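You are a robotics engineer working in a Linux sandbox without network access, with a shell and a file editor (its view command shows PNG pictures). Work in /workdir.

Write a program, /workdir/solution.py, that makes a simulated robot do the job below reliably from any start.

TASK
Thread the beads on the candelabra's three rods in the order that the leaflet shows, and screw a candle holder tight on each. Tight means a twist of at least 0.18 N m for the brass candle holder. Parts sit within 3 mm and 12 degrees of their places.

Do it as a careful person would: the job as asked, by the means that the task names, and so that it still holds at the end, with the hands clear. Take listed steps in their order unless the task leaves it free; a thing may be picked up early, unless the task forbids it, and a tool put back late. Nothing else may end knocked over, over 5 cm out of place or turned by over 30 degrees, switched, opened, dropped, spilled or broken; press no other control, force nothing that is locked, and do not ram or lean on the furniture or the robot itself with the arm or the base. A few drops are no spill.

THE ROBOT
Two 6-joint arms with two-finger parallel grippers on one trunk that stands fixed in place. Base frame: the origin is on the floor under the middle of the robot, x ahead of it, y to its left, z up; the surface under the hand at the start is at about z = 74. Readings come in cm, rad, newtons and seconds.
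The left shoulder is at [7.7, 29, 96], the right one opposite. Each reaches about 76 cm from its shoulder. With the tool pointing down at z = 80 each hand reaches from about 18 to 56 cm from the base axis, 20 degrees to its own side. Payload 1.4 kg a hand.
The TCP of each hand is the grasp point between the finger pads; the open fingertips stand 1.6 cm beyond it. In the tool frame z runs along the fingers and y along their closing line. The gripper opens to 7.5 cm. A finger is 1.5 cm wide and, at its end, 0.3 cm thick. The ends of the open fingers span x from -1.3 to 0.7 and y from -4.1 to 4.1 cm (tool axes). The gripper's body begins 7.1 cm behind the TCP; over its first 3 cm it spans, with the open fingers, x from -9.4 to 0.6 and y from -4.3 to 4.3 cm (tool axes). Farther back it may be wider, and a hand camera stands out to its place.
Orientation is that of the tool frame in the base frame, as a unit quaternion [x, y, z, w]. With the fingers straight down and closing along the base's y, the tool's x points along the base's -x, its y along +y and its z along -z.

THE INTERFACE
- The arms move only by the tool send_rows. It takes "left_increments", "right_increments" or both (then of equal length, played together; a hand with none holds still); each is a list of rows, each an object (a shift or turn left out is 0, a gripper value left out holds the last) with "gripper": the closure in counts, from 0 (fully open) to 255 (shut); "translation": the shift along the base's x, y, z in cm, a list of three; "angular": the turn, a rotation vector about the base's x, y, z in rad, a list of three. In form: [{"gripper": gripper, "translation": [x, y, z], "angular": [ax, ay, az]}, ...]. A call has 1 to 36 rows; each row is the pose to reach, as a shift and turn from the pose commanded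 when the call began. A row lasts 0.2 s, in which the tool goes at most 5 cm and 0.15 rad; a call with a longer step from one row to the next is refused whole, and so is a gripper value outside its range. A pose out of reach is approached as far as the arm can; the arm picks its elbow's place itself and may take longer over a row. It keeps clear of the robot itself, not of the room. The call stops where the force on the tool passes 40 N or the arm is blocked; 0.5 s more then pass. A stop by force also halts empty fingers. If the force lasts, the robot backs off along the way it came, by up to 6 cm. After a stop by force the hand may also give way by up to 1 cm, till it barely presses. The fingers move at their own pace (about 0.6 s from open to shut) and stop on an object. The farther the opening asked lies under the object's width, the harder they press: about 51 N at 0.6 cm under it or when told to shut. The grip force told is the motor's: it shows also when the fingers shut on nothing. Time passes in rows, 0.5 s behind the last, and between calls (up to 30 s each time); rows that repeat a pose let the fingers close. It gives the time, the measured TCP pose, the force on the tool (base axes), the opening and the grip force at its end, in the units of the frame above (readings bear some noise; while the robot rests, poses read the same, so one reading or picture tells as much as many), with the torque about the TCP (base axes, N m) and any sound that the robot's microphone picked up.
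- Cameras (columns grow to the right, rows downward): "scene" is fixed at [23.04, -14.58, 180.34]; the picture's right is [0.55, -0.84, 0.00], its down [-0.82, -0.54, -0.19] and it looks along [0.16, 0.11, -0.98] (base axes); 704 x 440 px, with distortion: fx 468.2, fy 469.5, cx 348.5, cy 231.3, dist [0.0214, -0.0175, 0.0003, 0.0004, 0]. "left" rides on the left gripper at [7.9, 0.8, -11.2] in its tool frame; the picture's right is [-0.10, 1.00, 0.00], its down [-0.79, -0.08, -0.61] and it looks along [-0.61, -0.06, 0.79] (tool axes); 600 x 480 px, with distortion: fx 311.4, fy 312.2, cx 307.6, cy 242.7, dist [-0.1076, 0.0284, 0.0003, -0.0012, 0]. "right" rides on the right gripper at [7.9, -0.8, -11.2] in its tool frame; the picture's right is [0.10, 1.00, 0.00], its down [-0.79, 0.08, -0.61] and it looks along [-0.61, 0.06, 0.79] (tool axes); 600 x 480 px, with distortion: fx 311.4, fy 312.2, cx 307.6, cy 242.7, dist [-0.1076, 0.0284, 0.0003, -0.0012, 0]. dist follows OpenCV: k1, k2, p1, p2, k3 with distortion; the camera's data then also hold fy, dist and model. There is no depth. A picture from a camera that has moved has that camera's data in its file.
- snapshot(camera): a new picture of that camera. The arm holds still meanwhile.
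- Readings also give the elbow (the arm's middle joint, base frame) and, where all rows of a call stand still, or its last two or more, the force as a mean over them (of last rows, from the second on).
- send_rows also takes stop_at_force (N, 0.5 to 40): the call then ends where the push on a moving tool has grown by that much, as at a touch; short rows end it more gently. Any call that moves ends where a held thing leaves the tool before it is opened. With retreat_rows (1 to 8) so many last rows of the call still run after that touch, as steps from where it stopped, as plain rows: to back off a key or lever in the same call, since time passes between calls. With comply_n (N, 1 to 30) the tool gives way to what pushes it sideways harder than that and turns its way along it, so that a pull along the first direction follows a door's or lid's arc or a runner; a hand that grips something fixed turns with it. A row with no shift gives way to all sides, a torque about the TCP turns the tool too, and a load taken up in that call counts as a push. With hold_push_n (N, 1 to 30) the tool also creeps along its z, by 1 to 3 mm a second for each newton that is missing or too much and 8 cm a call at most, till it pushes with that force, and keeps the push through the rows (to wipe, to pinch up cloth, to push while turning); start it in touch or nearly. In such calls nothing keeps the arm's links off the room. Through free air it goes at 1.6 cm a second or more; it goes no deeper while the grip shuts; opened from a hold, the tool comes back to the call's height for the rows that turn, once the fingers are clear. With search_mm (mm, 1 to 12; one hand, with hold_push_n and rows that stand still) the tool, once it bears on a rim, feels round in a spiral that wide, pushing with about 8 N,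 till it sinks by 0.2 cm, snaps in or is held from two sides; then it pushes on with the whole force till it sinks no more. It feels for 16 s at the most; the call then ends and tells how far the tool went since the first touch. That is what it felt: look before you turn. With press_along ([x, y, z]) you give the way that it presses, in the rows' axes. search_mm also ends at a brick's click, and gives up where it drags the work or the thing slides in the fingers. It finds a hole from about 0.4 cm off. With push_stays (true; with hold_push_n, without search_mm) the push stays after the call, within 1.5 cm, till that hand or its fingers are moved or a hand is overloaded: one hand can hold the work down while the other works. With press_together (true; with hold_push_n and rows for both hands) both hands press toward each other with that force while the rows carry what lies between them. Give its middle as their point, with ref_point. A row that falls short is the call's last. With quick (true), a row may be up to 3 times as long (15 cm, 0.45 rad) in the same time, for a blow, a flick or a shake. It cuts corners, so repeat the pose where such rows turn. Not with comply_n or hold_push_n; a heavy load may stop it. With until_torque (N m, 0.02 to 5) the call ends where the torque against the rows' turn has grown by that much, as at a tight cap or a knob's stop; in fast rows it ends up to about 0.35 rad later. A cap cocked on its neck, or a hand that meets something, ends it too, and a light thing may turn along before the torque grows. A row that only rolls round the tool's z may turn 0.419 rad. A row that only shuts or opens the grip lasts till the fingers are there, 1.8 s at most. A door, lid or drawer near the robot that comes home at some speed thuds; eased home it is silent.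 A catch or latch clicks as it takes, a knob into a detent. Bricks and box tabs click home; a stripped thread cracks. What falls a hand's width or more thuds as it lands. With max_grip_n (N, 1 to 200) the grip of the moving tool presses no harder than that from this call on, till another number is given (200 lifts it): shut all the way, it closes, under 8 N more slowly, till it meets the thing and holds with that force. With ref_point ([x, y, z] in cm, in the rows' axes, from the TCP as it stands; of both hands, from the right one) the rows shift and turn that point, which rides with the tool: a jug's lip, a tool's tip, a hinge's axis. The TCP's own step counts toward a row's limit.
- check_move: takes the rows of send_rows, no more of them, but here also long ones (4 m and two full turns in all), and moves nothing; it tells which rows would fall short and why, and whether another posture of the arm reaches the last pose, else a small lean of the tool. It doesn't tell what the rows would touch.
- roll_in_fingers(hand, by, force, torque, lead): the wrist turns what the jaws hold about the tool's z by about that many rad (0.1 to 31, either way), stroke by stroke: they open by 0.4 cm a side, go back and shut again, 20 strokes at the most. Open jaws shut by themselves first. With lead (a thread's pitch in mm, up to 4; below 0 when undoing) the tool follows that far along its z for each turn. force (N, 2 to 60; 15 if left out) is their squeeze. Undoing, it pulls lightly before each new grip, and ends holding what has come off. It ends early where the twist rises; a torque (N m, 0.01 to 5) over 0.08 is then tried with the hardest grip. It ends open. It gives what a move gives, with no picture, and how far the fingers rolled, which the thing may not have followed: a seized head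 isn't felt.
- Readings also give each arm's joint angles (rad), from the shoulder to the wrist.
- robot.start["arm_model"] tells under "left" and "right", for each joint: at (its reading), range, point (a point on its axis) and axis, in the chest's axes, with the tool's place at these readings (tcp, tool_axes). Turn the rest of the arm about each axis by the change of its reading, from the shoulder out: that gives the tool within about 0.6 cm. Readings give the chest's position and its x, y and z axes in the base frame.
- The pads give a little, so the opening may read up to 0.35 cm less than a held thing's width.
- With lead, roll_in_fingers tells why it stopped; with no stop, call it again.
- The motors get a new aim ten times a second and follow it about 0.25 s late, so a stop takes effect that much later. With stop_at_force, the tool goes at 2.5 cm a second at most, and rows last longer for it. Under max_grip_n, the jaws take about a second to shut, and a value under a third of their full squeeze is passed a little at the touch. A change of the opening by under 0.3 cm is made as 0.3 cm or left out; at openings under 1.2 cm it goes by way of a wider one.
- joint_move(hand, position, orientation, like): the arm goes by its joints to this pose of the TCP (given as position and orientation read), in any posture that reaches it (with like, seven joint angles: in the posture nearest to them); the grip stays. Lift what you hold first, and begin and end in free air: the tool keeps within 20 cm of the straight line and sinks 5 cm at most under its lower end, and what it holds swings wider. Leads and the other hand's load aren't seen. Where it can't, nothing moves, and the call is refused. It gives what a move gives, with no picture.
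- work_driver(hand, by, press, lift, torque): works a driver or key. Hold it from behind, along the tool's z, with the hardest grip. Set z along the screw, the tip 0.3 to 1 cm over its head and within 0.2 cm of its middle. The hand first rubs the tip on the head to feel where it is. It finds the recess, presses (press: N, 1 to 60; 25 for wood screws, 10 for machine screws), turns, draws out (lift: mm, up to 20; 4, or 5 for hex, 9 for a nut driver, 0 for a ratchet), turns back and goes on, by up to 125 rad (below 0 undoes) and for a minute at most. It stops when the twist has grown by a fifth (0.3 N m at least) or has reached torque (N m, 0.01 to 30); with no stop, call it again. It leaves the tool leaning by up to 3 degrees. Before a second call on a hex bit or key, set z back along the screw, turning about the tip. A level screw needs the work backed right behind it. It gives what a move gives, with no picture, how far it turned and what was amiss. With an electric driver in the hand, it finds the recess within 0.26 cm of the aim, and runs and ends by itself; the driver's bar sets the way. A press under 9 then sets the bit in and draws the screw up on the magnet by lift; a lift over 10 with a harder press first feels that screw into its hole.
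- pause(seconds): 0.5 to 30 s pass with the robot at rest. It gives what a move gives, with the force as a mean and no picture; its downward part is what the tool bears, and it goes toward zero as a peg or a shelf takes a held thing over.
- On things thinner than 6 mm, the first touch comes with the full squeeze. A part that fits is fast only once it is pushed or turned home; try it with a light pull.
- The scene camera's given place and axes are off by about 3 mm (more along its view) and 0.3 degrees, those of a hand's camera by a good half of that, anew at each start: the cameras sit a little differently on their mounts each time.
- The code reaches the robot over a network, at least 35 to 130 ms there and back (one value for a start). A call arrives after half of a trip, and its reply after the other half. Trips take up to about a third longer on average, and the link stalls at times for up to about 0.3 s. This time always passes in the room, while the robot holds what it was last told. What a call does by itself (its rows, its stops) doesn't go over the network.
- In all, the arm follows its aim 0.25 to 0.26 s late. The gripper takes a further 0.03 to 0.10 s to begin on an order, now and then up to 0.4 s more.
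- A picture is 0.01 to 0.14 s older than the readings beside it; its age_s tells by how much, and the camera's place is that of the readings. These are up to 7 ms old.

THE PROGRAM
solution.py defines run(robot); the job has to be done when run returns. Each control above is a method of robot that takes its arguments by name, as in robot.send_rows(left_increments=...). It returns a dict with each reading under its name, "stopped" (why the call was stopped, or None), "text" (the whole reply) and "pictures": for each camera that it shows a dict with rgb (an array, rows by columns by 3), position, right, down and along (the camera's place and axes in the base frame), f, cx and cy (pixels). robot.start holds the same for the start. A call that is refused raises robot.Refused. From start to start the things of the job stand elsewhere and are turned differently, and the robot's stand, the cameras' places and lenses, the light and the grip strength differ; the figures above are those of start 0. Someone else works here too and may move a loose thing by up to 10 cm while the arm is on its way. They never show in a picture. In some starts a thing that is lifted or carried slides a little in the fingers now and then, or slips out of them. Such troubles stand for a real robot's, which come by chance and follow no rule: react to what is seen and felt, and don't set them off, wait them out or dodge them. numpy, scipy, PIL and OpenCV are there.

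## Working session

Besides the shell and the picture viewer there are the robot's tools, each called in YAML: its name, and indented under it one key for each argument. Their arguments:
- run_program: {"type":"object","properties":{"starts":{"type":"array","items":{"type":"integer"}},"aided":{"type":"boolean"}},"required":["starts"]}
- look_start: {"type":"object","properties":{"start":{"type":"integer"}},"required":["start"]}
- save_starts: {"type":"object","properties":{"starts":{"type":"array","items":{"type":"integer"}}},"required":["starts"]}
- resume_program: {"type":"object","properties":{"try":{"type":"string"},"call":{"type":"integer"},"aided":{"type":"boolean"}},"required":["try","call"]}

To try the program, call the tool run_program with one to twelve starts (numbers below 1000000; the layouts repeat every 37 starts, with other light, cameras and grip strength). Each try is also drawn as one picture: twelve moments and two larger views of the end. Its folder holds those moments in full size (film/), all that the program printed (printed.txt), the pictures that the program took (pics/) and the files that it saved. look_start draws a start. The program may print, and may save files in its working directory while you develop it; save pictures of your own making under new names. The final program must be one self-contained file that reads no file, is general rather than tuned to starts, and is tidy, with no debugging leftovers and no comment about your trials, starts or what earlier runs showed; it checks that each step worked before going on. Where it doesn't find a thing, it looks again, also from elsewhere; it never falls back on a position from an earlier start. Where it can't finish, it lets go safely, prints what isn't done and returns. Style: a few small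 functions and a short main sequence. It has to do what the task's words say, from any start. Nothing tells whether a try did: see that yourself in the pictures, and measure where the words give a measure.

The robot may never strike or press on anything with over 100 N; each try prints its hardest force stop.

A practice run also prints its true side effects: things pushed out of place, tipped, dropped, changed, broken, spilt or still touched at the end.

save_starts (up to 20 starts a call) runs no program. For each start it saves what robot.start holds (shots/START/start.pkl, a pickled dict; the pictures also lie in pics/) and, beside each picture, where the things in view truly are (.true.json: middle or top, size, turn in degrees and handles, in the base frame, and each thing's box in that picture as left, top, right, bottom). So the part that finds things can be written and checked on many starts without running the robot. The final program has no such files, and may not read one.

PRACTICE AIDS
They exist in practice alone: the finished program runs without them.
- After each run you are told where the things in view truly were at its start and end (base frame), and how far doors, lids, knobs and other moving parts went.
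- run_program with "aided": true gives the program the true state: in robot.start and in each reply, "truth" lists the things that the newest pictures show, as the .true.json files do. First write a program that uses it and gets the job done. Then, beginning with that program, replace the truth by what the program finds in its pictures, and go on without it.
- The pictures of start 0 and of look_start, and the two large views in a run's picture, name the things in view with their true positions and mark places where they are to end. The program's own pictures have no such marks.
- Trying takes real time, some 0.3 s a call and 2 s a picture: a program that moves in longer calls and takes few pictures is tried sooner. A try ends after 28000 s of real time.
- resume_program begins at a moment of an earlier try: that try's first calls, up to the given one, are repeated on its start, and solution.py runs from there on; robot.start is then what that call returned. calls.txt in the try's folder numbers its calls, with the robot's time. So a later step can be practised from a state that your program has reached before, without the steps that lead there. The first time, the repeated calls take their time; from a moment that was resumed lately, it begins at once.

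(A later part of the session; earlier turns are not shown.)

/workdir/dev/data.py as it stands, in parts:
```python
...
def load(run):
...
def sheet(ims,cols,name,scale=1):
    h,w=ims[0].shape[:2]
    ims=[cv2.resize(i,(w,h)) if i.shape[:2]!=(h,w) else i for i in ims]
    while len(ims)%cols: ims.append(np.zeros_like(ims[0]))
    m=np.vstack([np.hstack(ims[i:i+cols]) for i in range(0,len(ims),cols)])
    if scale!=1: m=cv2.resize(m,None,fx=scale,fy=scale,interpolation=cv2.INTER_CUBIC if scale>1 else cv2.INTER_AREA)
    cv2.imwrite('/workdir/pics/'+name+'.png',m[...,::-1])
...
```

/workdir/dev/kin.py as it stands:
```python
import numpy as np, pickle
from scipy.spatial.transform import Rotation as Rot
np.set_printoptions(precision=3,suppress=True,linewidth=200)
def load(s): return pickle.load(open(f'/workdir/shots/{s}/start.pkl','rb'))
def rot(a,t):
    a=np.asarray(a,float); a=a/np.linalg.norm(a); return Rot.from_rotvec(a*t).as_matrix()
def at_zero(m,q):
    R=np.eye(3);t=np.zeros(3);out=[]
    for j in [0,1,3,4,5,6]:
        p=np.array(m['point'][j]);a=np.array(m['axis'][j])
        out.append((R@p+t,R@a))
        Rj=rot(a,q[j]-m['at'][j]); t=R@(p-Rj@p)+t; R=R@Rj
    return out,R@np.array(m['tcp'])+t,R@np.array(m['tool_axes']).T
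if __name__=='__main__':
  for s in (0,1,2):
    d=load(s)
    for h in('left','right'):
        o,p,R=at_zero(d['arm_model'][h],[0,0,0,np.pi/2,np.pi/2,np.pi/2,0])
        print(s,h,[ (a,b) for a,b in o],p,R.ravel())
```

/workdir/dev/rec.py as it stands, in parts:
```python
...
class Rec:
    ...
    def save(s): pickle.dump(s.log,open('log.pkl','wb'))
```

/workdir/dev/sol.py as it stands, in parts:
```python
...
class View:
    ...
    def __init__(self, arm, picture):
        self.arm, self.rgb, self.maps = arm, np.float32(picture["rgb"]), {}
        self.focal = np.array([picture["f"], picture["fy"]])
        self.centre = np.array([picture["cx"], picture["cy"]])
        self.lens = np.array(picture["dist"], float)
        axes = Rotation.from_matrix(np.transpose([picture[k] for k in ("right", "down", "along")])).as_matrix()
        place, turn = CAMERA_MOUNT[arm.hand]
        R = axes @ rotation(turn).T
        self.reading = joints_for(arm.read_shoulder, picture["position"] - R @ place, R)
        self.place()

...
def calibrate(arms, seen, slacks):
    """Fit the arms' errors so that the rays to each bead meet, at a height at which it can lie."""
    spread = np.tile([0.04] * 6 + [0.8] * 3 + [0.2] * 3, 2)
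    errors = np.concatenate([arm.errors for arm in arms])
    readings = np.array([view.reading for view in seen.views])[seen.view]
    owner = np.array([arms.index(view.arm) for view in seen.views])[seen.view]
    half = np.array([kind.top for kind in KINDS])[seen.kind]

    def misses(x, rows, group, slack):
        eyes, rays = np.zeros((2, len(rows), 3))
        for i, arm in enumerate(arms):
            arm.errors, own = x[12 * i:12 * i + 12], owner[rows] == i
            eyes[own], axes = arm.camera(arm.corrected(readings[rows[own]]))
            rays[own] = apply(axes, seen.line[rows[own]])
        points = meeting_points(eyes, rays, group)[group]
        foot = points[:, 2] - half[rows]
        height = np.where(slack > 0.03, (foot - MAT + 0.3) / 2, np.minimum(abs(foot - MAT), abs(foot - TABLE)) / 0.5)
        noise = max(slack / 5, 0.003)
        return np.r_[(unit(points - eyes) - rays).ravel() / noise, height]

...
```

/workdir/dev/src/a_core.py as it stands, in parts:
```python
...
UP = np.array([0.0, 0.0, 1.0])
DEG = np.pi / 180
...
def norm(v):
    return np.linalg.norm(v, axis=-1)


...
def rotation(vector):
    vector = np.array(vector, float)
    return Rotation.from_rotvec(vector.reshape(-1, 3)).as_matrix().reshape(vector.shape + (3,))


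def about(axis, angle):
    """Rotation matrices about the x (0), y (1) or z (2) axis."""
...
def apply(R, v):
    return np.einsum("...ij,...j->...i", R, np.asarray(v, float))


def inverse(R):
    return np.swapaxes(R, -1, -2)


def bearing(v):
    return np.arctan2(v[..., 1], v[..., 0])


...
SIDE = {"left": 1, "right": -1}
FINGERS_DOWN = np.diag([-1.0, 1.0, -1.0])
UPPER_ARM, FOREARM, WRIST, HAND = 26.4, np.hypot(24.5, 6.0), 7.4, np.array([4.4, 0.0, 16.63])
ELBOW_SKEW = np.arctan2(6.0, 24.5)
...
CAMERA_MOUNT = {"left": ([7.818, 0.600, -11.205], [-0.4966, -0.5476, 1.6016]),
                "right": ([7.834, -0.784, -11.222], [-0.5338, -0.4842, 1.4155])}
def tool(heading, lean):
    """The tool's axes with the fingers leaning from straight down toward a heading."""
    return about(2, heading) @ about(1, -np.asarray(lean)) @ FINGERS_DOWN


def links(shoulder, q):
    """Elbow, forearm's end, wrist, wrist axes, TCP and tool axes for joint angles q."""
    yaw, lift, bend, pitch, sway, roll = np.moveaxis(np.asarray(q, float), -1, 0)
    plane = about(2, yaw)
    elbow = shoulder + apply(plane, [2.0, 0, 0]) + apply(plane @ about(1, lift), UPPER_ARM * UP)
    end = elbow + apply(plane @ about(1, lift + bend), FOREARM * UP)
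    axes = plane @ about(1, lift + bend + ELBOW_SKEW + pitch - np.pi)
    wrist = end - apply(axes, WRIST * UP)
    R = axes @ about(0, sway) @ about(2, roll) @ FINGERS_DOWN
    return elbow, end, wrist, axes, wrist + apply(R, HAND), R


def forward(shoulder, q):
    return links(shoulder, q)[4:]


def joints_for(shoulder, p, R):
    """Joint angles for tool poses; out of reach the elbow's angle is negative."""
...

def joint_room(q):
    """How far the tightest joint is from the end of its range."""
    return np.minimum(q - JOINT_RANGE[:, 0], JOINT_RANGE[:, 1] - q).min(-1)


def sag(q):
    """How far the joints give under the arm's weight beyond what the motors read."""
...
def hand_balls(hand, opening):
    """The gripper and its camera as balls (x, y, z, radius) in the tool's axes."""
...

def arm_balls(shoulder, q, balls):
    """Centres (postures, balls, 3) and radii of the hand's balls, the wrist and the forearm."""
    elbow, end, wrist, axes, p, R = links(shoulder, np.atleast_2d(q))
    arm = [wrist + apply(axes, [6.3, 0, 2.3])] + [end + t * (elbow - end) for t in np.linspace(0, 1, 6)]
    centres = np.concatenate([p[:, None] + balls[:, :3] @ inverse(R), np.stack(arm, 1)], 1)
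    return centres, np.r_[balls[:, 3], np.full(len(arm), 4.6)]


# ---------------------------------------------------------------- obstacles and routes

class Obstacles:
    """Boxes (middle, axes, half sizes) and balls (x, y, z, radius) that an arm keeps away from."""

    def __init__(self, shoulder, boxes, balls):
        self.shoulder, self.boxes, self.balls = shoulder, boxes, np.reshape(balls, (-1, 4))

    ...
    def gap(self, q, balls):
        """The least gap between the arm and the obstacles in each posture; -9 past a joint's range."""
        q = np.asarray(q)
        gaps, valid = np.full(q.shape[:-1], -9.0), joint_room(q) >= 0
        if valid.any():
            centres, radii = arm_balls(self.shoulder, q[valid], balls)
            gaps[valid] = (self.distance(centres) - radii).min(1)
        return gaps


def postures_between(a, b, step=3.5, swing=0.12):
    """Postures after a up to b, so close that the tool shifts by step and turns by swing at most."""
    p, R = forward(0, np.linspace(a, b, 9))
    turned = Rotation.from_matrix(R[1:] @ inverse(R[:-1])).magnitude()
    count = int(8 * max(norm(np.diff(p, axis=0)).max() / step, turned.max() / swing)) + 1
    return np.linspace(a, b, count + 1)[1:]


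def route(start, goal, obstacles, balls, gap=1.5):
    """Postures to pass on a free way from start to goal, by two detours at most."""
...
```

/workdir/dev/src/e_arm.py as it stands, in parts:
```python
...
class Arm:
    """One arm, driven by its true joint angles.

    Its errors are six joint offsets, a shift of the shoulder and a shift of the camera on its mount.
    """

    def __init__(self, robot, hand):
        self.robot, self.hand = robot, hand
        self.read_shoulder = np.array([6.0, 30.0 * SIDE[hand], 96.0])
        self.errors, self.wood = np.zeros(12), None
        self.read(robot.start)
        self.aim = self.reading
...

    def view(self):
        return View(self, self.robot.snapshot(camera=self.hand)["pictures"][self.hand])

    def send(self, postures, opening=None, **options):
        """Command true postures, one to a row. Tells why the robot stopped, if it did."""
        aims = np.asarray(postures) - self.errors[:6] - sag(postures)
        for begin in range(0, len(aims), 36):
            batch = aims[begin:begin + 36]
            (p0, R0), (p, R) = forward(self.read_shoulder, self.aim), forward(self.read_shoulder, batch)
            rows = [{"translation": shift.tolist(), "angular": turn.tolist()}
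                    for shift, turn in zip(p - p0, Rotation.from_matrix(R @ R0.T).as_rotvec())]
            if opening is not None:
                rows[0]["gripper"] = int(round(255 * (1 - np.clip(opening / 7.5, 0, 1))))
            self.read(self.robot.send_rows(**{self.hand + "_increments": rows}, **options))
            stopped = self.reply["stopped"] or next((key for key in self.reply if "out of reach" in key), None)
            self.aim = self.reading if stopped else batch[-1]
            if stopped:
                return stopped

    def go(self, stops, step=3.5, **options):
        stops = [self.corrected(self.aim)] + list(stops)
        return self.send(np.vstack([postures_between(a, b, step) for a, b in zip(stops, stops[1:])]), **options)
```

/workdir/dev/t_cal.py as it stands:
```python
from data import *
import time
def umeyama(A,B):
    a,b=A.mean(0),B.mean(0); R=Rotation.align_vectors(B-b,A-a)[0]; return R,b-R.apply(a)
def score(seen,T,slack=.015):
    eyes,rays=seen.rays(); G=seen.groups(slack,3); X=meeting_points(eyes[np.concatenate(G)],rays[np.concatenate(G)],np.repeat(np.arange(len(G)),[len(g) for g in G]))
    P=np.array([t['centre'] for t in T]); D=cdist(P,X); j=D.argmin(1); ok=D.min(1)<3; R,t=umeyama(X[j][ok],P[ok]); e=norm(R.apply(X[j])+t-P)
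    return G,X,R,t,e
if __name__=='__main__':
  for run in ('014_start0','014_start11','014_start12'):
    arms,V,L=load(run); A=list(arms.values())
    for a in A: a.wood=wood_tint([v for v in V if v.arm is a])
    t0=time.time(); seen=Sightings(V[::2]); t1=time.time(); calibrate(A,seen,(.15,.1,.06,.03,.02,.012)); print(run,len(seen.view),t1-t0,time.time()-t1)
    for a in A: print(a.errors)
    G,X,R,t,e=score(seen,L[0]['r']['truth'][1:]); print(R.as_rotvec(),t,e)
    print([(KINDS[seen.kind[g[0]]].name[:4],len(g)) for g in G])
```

```bash
cd /workdir; cat > /tmp/s1.py <<'E'
import sys; sys.path.insert(0,'/workdir/dev')
from data import *
arms,V,L=load('014_start11')
sheet([np.uint8(v.rgb) for v in V[3::15]][:6],3,'a')
E
python3 /tmp/s1.py; cat dev/geo0.py | head -60; cat dev/lay0.py | head -40; cat runs/013_start5/solution.py
```

```text
from cal2 import *
cams,info=calibrated('005_start5')
def tri(obs):
    A=np.zeros((3,3));b=np.zeros(3)
    for c,uv in obs:
        d=c.ray(uv)[0]; M=np.eye(3)-np.outer(d,d); A+=M; b+=M@c.p
    return np.linalg.solve(A,b)
C=np.array([46.1,-0.5]); y=np.radians(-92.7); u=np.array([np.cos(y),np.sin(y)]); w=np.array([-u[1],u[0]])
ims=[]
for vi,c in cams.items():
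    if c.nobs<5: continue
    uv=c.proj(np.array([[*(C+k*7.5*u),z] for k,z in((-1,89.7),(0,91.8),(1,89.7),(0,77))]))
    if not((uv[:,0]>20)&(uv[:,0]<580)&(uv[:,1]>10)&(uv[:,1]<300)).all(): continue
    x0,y0=(uv.min(0)-60).astype(int); x0=max(x0,0); y0=max(y0,0); S=3
    im=cv2.resize(c.img[y0:y0+260,x0:x0+330].astype(np.uint8),None,fx=S,fy=S,interpolation=cv2.INTER_CUBIC)
    def dot(P,col=(255,0,0)):
        for p in c.proj(np.array(P)): cv2.circle(im,tuple(((p-[x0,y0]+.5)*S-.5).round().astype(int)),1,col,-1)
    for k,z in((-1,89.7),(0,91.8),(1,89.7)): dot([[*(C+k*7.5*u),zz] for zz in (z,z-1,z-2,77,77.5)])
    t=np.linspace(0,2*np.pi,40); R=3
    for z,col in((75.1,(0,255,0)),(77.1,(0,0,255))):
        dot([[*(C+u*(R*np.cos(a)+np.sign(np.cos(a))*(11.5-R))+w*(R*np.sin(a)+np.sign(np.sin(a))*(4.2-R))),z] for a in t],col)
    cv2.putText(im,str(vi),(5,25),0,1,(255,0,0),2); ims.append(cv2.copyMakeBorder(im,0,780-im.shape[0],0,990-im.shape[1],0))
print(len(ims)); sheet(ims[::max(1,len(ims)//4)][:4],2,'a')
from logs import *
from vis0 import *
from kin import load
ims=[];L=[]
for s in range(37):
    d=load(s); v=d['pictures']['scene']; c=Cam(v,v['rgb'].astype(np.float32))
    b=json.load(open(f'/workdir/shots/{s}/pics/000_scene.true.json'))['things'][0]
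    y=np.radians(b['yaw'] if s!=8 else -81); u=np.array([np.cos(y),np.sin(y),0]); u*=-np.sign(u[1]); w=np.array([-u[1],u[0],0]); C=np.r_[b['centre'][:2],75.1]
    a,bb=np.meshgrid(np.arange(-55,75,.35),np.arange(30,-35,-.35))
    P=C+a[...,None]*u+bb[...,None]*w; im=sample(c.img,c.proj(P.reshape(-1,3)).reshape(a.shape+(2,))).astype(np.uint8)
    px=lambda a,b:(int((a+55)/.35),int((30-b)/.35))
    cv2.rectangle(im,px(-35.3,8.9),px(33.8,-18.9),(0,255,0),1); cv2.line(im,px(-29,13.2),px(13,13.2),(255,0,0),1); cv2.line(im,px(65,30),px(65,-35),(255,0,0),1)
    cv2.putText(im,str(s),(5,20),0,.7,(255,0,0),2); ims.append(im)
    t=np.radians(25); a,bb=np.meshgrid(np.arange(-34,18,.2),np.arange(34,-2,-.2))
    P=C+[0,0,-1.1]+a[...,None]*u+(13.2+bb[...,None]*np.sin(t))*w+bb[...,None]*np.cos(t)*np.array([0,0,1]); im=sample(c.img,c.proj(P.reshape(-1,3)).reshape(a.shape+(2,))).astype(np.uint8)
    cv2.putText(im,str(s),(5,20),0,.7,(255,0,0),2); L.append(im)
sheet(ims[:35],5,'a'); sheet(L[:35],7,'b')
import sys; sys.path.insert(0,'/workdir/dev')
from rig import *
def run(robot):
    robot.start=robot.pause(seconds=.5)
    g=resumed(robot,'011_start5'); h='left'
    try:
      rod=np.array([46.1+7.8*.047,-.5+7.8,88.6]); psi0=radial('left',rod); th=np.radians(30)
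      d=np.array([np.cos(psi0),np.sin(psi0),0])
      ax=rod+[.25,-.05,0]+.13*d+[-.1,-.15,0]
      def pose(psi,z): return ax+[0,0,z]-.2*np.array([np.cos(psi),np.sin(psi),0]),tool(psi,th)
      def cur(): 
          R=g.true(h)[1]; return np.arctan2(-R[0,1],R[1,1])-psi0
      def rep(t,r): a=cur(); print(t,'a %.2f'%a,g.true(h)[0]-pose(psi0+a,0)[0],'F',r['left_ft_force'],'T',r['left_wrist_torque'],r['left_gripper_width'],r['stopped'],r.get('heard'),[(t['centre'][:2],t['yaw']) for t in r.get('truth',[]) if 'base' in t['name']])
      def turn(a,b,z,gr=None,st=.1,**kw):
          n=int(np.ceil(abs(b-a)/st)); return g.poses(h,[g.toread(h,*pose(psi0+a+(b-a)*(i+1)/n,z)) for i in range(n)],gr,**kw)
      a=.7; z=2.9
      for k in range(5):
          g.go(h,*pose(psi0+.7,z-[.2,.2,1.2,1.2,1.2][k]))
          r=turn(.7,-.7,z-[.2,.2,1.2,1.2,1.2][k],st=.04,until_torque=[.1,.15,.15,.25,.25][k]); rep('turn%d'%k,r); print(r['text'][:300] if r['stopped'] else '')
          a=cur()
          if k==4: break
          g.go(h,*pose(psi0+a,z))
          r=g.move(h,*g.cmd[h],g=130); g.snap('right')
          turn(a,.7,z); a=.7
          r=g.move(h,*g.cmd[h],g=255); rep('shut',r)
      for k in range(10):
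          r=turn(a,a-.05,z-2.5); a-=.05; rep('more',r)
    finally: g.save()
```

View /workdir/pics/a.png

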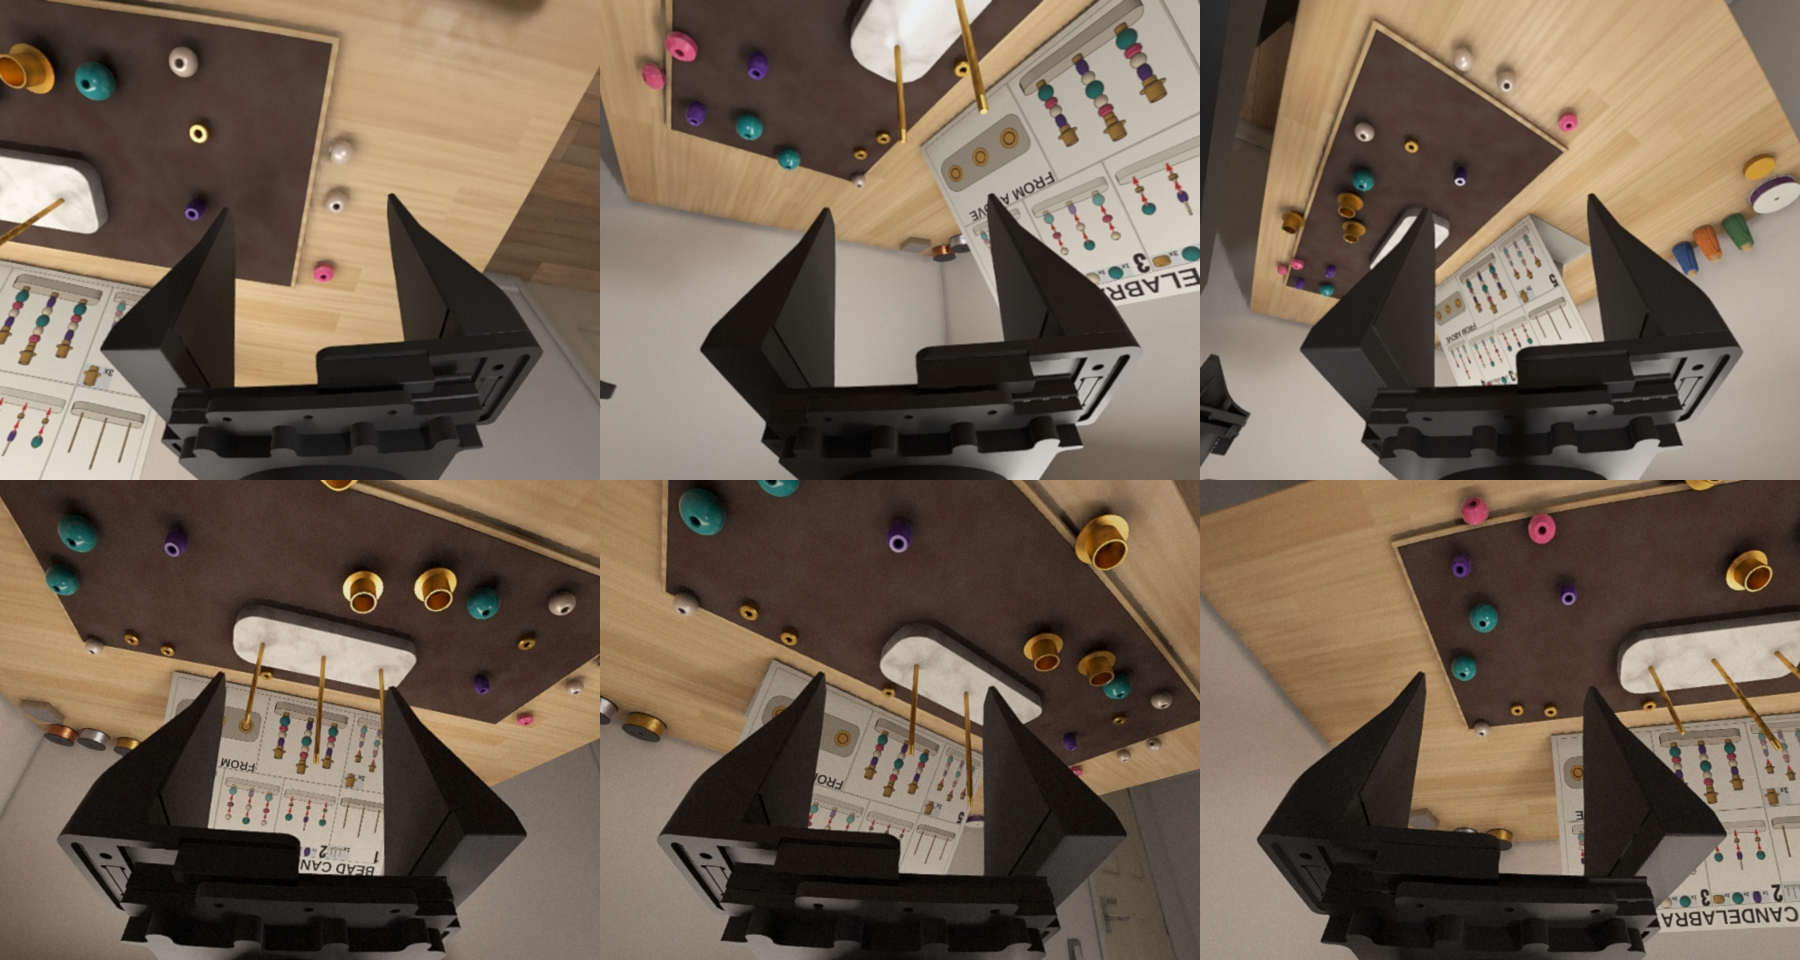

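```bash
cd /workdir; python3 - <<'E'
import re
s=open('dev/src/a_core.py').read()
a=s.index('def links(shoulder, q):'); b=s.index('def joint_room(q):')
s=s[:a]+'''class Linkage:
    """An arm's joints (yaw, lift, bend, pitch, sway, roll) on a shoulder that may be tilted."""

    def __init__(self, shoulder=(0, 0, 0), tilt=(0, 0, 0)):
        self.shoulder, self.axes = np.array(shoulder, float), rotation(tilt)

    def links(self, q):
        """Elbow, forearm's end, wrist, wrist axes, TCP and tool axes for joint angles q."""
        yaw, lift, bend, pitch, sway, roll = np.moveaxis(np.asarray(q, float), -1, 0)
        plane = self.axes @ about(2, yaw)
        elbow = self.shoulder + apply(plane, [2.0, 0, 0]) + apply(plane @ about(1, lift), UPPER_ARM * UP)
        end = elbow + apply(plane @ about(1, lift + bend), FOREARM * UP)
        axes = plane @ about(1, lift + bend + ELBOW_SKEW + pitch - np.pi)
        wrist = end - apply(axes, WRIST * UP)
        R = axes @ about(0, sway) @ about(2, roll) @ FINGERS_DOWN
        return elbow, end, wrist, axes, wrist + apply(R, HAND), R

    def pose(self, q):
        return self.links(q)[4:]

    def joints(self, p, R):
        """Joint angles for tool poses; out of reach the elbow's angle is negative."""
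        w = (p - apply(R, HAND) - self.shoulder) @ self.axes
        yaw = bearing(w)
        M = about(2, -yaw) @ self.axes.T @ R @ FINGERS_DOWN
        nod, sway = np.arctan2(M[..., 0, 2], M[..., 2, 2]), -np.arcsin(np.clip(M[..., 1, 2], -1, 1))
        out, up = norm(w[..., :2]) - 2.0 + WRIST * np.sin(nod), w[..., 2] + WRIST * np.cos(nod)
        cosine = (out ** 2 + up ** 2 - UPPER_ARM ** 2 - FOREARM ** 2) / (2 * UPPER_ARM * FOREARM)
        bend = np.where(cosine > 1, 1 - cosine, np.arccos(np.clip(cosine, -1, 1)))
        lift = np.arctan2(out, up) - np.arctan2(FOREARM * np.sin(bend), UPPER_ARM + FOREARM * np.cos(bend))
        pitch = nod + np.pi - lift - bend - ELBOW_SKEW
        return np.stack([yaw, lift, bend, pitch, sway, np.arctan2(M[..., 1, 0], M[..., 1, 1])], -1)

    def balls(self, q, hand):
        """Centres (postures, balls, 3) and radii of the hand's balls, the wrist and the forearm."""
        elbow, end, wrist, axes, p, R = self.links(np.atleast_2d(q))
        arm = [wrist + apply(axes, [6.3, 0, 2.3])] + [end + t * (elbow - end) for t in np.linspace(0, 1, 6)]
        centres = np.concatenate([p[:, None] + hand[:, :3] @ inverse(R), np.stack(arm, 1)], 1)
        return centres, np.r_[hand[:, 3], np.full(len(arm), 4.6)]


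'''+s[b:]
a=s.index('def arm_balls('); b=s.index('# ---------------------------------------------------------------- obstacles')
s=s[:a]+s[b:]
s=s.replace('''def __init__(self, shoulder, boxes, balls):
        self.shoulder, self.boxes, self.balls = shoulder, boxes,''','''def __init__(self, linkage, boxes, balls):
        self.linkage, self.boxes, self.balls = linkage, boxes,''')
s=s.replace('arm_balls(self.shoulder, q[valid], balls)','self.linkage.balls(q[valid], balls)')
s=s.replace('forward(0, np.linspace(a, b, 9))','Linkage().pose(np.linspace(a, b, 9))')
open('dev/src/a_core.py','w').write(s)

s=open('dev/src/b_view.py').read()
s=s.replace('joints_for(arm.read_shoulder, picture','arm.nominal.joints(picture')
open('dev/src/b_view.py','w').write(s)

s=open('dev/src/e_arm.py').read()
a=s.index('    Its errors are'); b=s.index('    def view(self):')
s=s[:a]+'''    Its errors are six joint offsets, the shoulder's shift and tilt, and the camera's shift on its mount.
    """

    def __init__(self, robot, hand):
        self.robot, self.hand, self.wood = robot, hand, None
        self.nominal = Linkage([6.0, 30.0 * SIDE[hand], 96.0])
        self.set_errors(np.zeros(14))
        self.read(robot.start)
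        self.aim = self.reading

    def set_errors(self, errors):
        self.errors = errors
        self.linkage = Linkage(self.nominal.shoulder + errors[6:9], [errors[9], errors[10], 0])

    @property
    def q(self):
        return self.corrected(self.reading)

    @property
    def pose(self):
        return self.linkage.pose(self.q)

    def corrected(self, reading):
        return reading + self.errors[:6] + sag(reading + self.errors[:6])

    def camera(self, q):
        place, turn = CAMERA_MOUNT[self.hand]
        p, R = self.linkage.pose(q)
        return p + apply(R, place + self.errors[11:]), R @ rotation(turn)

    def read(self, reply):
        R = Rotation.from_quat(reply[self.hand + "_orientation"]).as_matrix()
        self.reading = self.nominal.joints(np.array(reply[self.hand + "_position"]), R)
        self.opening = reply[self.hand + "_gripper_width"]
        self.reply = reply

'''+s[b:]
s=s.replace('forward(self.read_shoulder, self.aim), forward(self.read_shoulder, batch)','self.nominal.pose(self.aim), self.nominal.pose(batch)')
open('dev/src/e_arm.py','w').write(s)
s=open('dev/src/c_parts.py').read()
s=s.replace('np.tile([0.04] * 6 + [0.8] * 3 + [0.2] * 3, 2)','np.tile([0.04] * 6 + [0.8] * 3 + [0.015] * 2 + [0.2] * 3, 2)')
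s=s.replace('arm.errors, own = x[12 * i:12 * i + 12], owner[rows] == i','arm.set_errors(x.reshape(2, -1)[i])\n            own = owner[rows] == i')
open('dev/src/c_parts.py','w').write(s)
E
python3 dev/build.py; cd dev; python3 t_cal.py | grep -v "^\[("
cat > /workdir/solution.py <<'E'
import sys; sys.path.insert(0,'/workdir/dev')
from sol import *
from rec import Rec
LOOKOUTS=[(28,100,5,0.1,.3),(34,100,32,0,-.1),(36,102,28,-.45,.5),(26,99,5,-.45,-.4),(32,99,8,-.9,.4),(38,100,35,-.85,.2)]
def run(robot):
    robot=Rec(robot)
    try:
        T=robot.start['truth']; b=[t for t in T if 'base' in t['name']][0]; P=np.array([t['centre'] for t in T if 'base' not in t['name']])
        yaw=b['yaw'] if -115<b['yaw']<-65 else -81
        B=about(2,(yaw+90)*DEG); c=np.r_[b['centre'][:2],0]
        boxes=[(np.array([50,0,40]),np.eye(3),np.array([100,100,38.5])),(c+83.5*UP,about(2,(b['yaw']+90)*DEG),np.array([3,9,8.5])),(np.array([4,0,60]),np.eye(3),np.array([12,43,26])),
               (c+B@[30,0,80],B,np.array([20,40,25])),(c+B@[0,-72,80],B,np.array([90,20,100]))]
        arms={h:Arm(robot,h) for h in SIDE}
        park={h:a.linkage.joints(np.array([24,30.*SIDE[h],99]),tool(0,.2)) for h,a in arms.items()}
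        for h,a in arms.items(): a.go([park[h]])
        rng=np.random.default_rng(1); used={}
        for h,a in arms.items():
            used[h]=[]
            for r,z,lean,yaw,off in LOOKOUTS:
                p=a.linkage.shoulder*[1,1,0]+about(2,yaw*SIDE[h])@[r,0,z]; q=a.linkage.joints(p,tool((yaw+off)*SIDE[h],lean*DEG))
                s=a.go([q]); used[h].append(q)
                if s: print('stopped',s)
                a.view()
            a.go([park[h]])
        robot.snapshot(camera='scene')
        for h,a in arms.items():
            o=[k for k in SIDE if k!=h][0]; C,r=arms[o].linkage.balls(park[o],hand_balls(o,7.5))
            O=Obstacles(a.linkage,boxes,np.r_[np.c_[C[0],r+2][-22:],[[6,30*SIDE[h],z,5] for z in (88,93,98)]]); balls=hand_balls(h,7.5)
            N=4000; az=rng.uniform(-1.0,.5,N)*SIDE[h]; rad=rng.uniform(22,60,N); p=a.linkage.shoulder*[1,1,0]+np.c_[rad*np.cos(az),rad*np.sin(az),rng.uniform(80,98,N)]
            q=a.linkage.joints(p,tool(az+rng.uniform(-.9,.9,N),rng.uniform(-15,48,N)*DEG)); q=q[(O.gap(q,balls)>3.5)&(joint_room(q)>.1)]
            cp,cR=a.camera(q); X=np.einsum('nkj,nji->nki',P[None]-cp[:,None],cR); x,y=X[...,0]/X[...,2],X[...,1]/X[...,2]
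            cnt=((X[...,2]>5)&(X[...,2]<45)&(abs(x)<.9)&(y>-.7)&(y<-.17)).sum(1); q=q[cnt>=min(4,np.sort(cnt)[-60])]
            Q=[]
            for k in range(10): Q.append(q[cdist(q,used[h]+Q).min(1).argmax()])
            while Q:
                i=np.argmin(norm(np.array(Q)-a.q)); g=Q.pop(i)
                try: s=a.go(route(a.q,g,O,balls,3))
                except Trouble as e: print(e); continue
                if s: print('stopped',s,g)
                a.view()
            a.go(route(a.q,park[h],O,balls,3))
    finally: robot.save()
E
```

```text
014_start0 520 5.510763883590698 2.921818733215332
[ 0.017  0.011 -0.003  0.084 -0.006 -0.051  0.08   0.426 -0.895 -0.003 -0.014  0.24   0.19  -0.481]
[-0.     0.     0.006  0.024  0.081 -0.04  -0.08  -0.426  0.401 -0.01  -0.001  0.086  0.193 -0.159]
[ 0.002 -0.008 -0.015] [ 2.153 -0.01  -0.308] [0.187 0.076 0.103 0.167 0.062 0.149 0.063 0.137 0.102 0.237 0.117 0.116 0.098 0.099 0.225]
014_start11 564 4.844283819198608 3.305391788482666
[-0.007  0.006  0.004 -0.024 -0.032 -0.038  0.008 -0.161  0.939  0.001  0.027 -0.068  0.133 -0.272]
[-0.011 -0.005  0.007  0.008 -0.023  0.048 -0.008  0.161  0.686  0.004  0.035 -0.319  0.133  0.161]
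[-0.006 -0.046  0.017] [ 4.362 -0.354 -1.433] [0.057 0.066 0.03  0.306 0.075 0.176 0.046 0.33  0.084 0.142 0.065 0.035 0.1   0.121 0.185]
014_start12 549 4.498677492141724 3.1905148029327393
[ 0.002  0.004  0.     0.016  0.005  0.015  0.006  0.039  1.44  -0.     0.033  0.11   0.236  0.304]
[ 0.003  0.005  0.001 -0.001  0.024  0.018 -0.005 -0.039  1.233 -0.002  0.03  -0.102  0.144 -0.266]
[-0.004 -0.048 -0.008] [ 4.968 -0.336 -1.875] [0.165 0.042 0.091 0.43  0.082 0.151 0.226 0.252 0.105 0.271 0.086 0.113 0.123 0.135 0.106]
```

run_program:
  starts: [0,1,2]
  aided: true

```text
start 0: the program ran to its end; ended at 92 s after 71 calls; force stops 0; side effects: none; picture: runs/015_start0/film.png
truly, at the start (base frame, cm): candelabra base middle [47.6, -1.6, 83.5], turned -80.0 degrees; gold spacer bead middle [47.3, 20.6, 75.6], turned 93.0 degrees; large teal bead middle [46.8, -21.4, 76.6], turned -117.0 degrees; pink faceted bead middle [55.6, -32.9, 76.0], turned -118.0 degrees; large cream pearl middle [46.6, 35.3, 75.1], turned -170.0 degrees; purple barrel bead middle [54.7, -18.6, 76.4], turned -24.0 degrees; gold spacer bead middle [31.0, 18.8, 75.6], turned 26.0 degrees; purple barrel bead middle [54.9, -22.8, 76.4], turned 43.0 degrees; large cream pearl middle [37.7, 30.8, 76.2], turned -159.0 degrees; large teal bead middle [41.4, -32.1, 76.6], turned 43.0 degrees; large cream pearl middle [44.8, 15.2, 76.2], turned -174.0 degrees; pink faceted bead middle [28.6, -24.3, 74.9], turned -23.0 degrees; gold spacer bead middle [64.5, -24.2, 74.5], turned 23.0 degrees; gold spacer bead middle [40.2, -23.8, 75.6], turned -162.0 degrees; large teal bead middle [38.8, 5.2, 76.6], turned -68.0 degrees; pink faceted bead middle [31.6, 27.5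, 76.0], turned -73.0 degrees
truly, at the end (base frame, cm): candelabra base middle [47.6, -1.6, 83.5], turned -80.0 degrees; gold spacer bead middle [47.3, 20.6, 75.6], turned 93.0 degrees; large teal bead middle [46.8, -21.4, 76.6], turned -117.0 degrees; pink faceted bead middle [55.6, -32.9, 76.0], turned -118.0 degrees; large cream pearl middle [46.6, 35.3, 75.1], turned -170.0 degrees; purple barrel bead middle [54.7, -18.6, 76.4], turned -24.0 degrees; gold spacer bead middle [31.0, 18.8, 75.6], turned 26.0 degrees; purple barrel bead middle [54.9, -22.8, 76.4], turned 43.0 degrees; large cream pearl middle [37.7, 30.8, 76.2], turned -159.0 degrees; large teal bead middle [41.4, -32.1, 76.6], turned 43.0 degrees; large cream pearl middle [44.8, 15.2, 76.2], turned -174.0 degrees; pink faceted bead middle [28.6, -24.3, 74.9], turned -23.0 degrees; gold spacer bead middle [64.5, -24.2, 74.5], turned 23.0 degrees; gold spacer bead middle [40.2, -23.8, 75.6], turned -162.0 degrees; large teal bead middle [38.8, 5.2, 76.6], turned -68.0 degrees; pink faceted bead middle [31.6, 27.5, 76.0], turned -73.0 degrees

start 1: the program ran to its end; ended at 81 s after 71 calls; force stops 0; side effects: none; picture: runs/015_start1/film.png
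truly, at the start (base frame, cm): candelabra base middle [40.6, 19.3, 83.5], turned -75.0 degrees; gold spacer bead middle [42.3, 42.4, 75.6], turned 50.0 degrees; large teal bead middle [50.2, 3.0, 76.6], turned 116.0 degrees; pink faceted bead middle [46.6, -2.0, 76.0], turned -163.0 degrees; large cream pearl middle [28.2, 44.5, 76.1], turned -140.0 degrees; purple barrel bead middle [28.9, -5.2, 76.4], turned -90.0 degrees; gold spacer bead middle [22.2, 18.9, 75.6], turned 43.0 degrees; purple barrel bead middle [32.4, -11.0, 76.4], turned -51.0 degrees; large cream pearl middle [28.4, 55.5, 75.2], turned 140.0 degrees; large teal bead middle [33.8, -4.8, 76.6], turned -159.0 degrees; large cream pearl middle [28.7, 39.9, 76.1], turned -108.0 degrees; pink faceted bead middle [50.6, -7.9, 76.0], turned 173.0 degrees; gold spacer bead middle [35.7, -14.6, 75.6], turned 3.0 degrees; gold spacer bead middle [39.2, -11.8, 75.6], turned -5.0 degrees; large teal bead middle [29.5, 34.5, 76.6], turned -50.0 degrees; pink faceted bead middle [34.0, 47.4, 76.0], turned -79.0 degrees
truly, at the end (base frame, cm): candelabra base middle [40.6, 19.3, 83.5], turned -75.0 degrees; gold spacer bead middle [42.3, 42.4, 75.6], turned 50.0 degrees; large teal bead middle [50.2, 3.0, 76.6], turned 116.0 degrees; pink faceted bead middle [46.6, -2.0, 76.0], turned -163.0 degrees; large cream pearl middle [28.2, 44.5, 76.1], turned -140.0 degrees; purple barrel bead middle [28.9, -5.2, 76.4], turned -90.0 degrees; gold spacer bead middle [22.2, 18.9, 75.6], turned 43.0 degrees; purple barrel bead middle [32.4, -11.0, 76.4], turned -51.0 degrees; large cream pearl middle [28.4, 55.5, 75.2], turned 140.0 degrees; large teal bead middle [33.8, -4.8, 76.6], turned -159.0 degrees;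 large cream pearl middle [28.7, 39.9, 76.1], turned -108.0 degrees; pink faceted bead middle [50.6, -7.9, 76.0], turned 173.0 degrees; gold spacer bead middle [35.7, -14.6, 75.6], turned 3.0 degrees; gold spacer bead middle [39.2, -11.8, 75.6], turned -5.0 degrees; large teal bead middle [29.5, 34.5, 76.6], turned -50.0 degrees; pink faceted bead middle [34.0, 47.4, 76.0], turned -79.0 degrees

start 2: the program ran to its end; ended at 92 s after 71 calls; force stops 0; side effects: none; picture: runs/015_start2/film.png
truly, at the start (base frame, cm): candelabra base middle [46.0, -3.8, 83.5], turned -85.0 degrees; gold spacer bead middle [52.6, 11.5, 75.6], turned -145.0 degrees; large teal bead middle [54.4, -21.7, 76.6], turned 36.0 degrees; pink faceted bead middle [58.0, -28.9, 76.0], turned 42.0 degrees; large cream pearl middle [29.5, 28.7, 76.1], turned -45.0 degrees; purple barrel bead middle [34.5, -27.7, 76.4], turned 85.0 degrees; gold spacer bead middle [25.6, 1.1, 75.0], turned 34.0 degrees; purple barrel bead middle [49.1, -35.7, 76.4], turned 130.0 degrees; large cream pearl middle [39.9, 33.2, 75.1], turned -55.0 degrees; large teal bead middle [37.1, -34.1, 76.6], turned 124.0 degrees; large cream pearl middle [48.8, 20.1, 76.1], turned -85.0 degrees; pink faceted bead middle [47.2, -24.9, 76.0], turned -82.0 degrees; gold spacer bead middle [28.8, -22.1, 75.6], turned 90.0 degrees; gold spacer bead middle [44.9, -34.0, 75.6], turned 7.0 degrees; large teal bead middle [36.4, 16.8, 76.6], turned -109.0 degrees; pink faceted bead middle [50.9, 34.0, 74.9], turned 3.0 degrees
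truly, at the end (base frame, cm): candelabra base middle [46.0, -3.8, 83.5], turned -85.0 degrees; gold spacer bead middle [52.6, 11.5, 75.6], turned -145.0 degrees; large teal bead middle [54.4, -21.7, 76.6], turned 36.0 degrees; pink faceted bead middle [58.0, -28.9, 76.0], turned 42.0 degrees; large cream pearl middle [29.5, 28.7, 76.1], turned -45.0 degrees; purple barrel bead middle [34.5, -27.7, 76.4], turned 85.0 degrees; gold spacer bead middle [25.6, 1.1, 75.0], turned 34.0 degrees; purple barrel bead middle [49.1, -35.7, 76.4], turned 130.0 degrees; large cream pearl middle [39.9, 33.2, 75.1], turned -55.0 degrees; large teal bead middle [37.1, -34.1, 76.6], turned 124.0 degrees; large cream pearl middle [48.8, 20.1, 76.1], turned -85.0 degrees; pink faceted bead middle [47.2, -24.9, 76.0], turned -82.0 degrees; gold spacer bead middle [28.8, -22.1, 75.6], turned 90.0 degrees; gold spacer bead middle [44.9, -34.0, 75.6], turned 7.0 degrees; large teal bead middle [36.4, 16.8, 76.6], turned -109.0 degrees; pink faceted bead middle [50.9, 34.0, 74.9], turned 3.0 degrees
```

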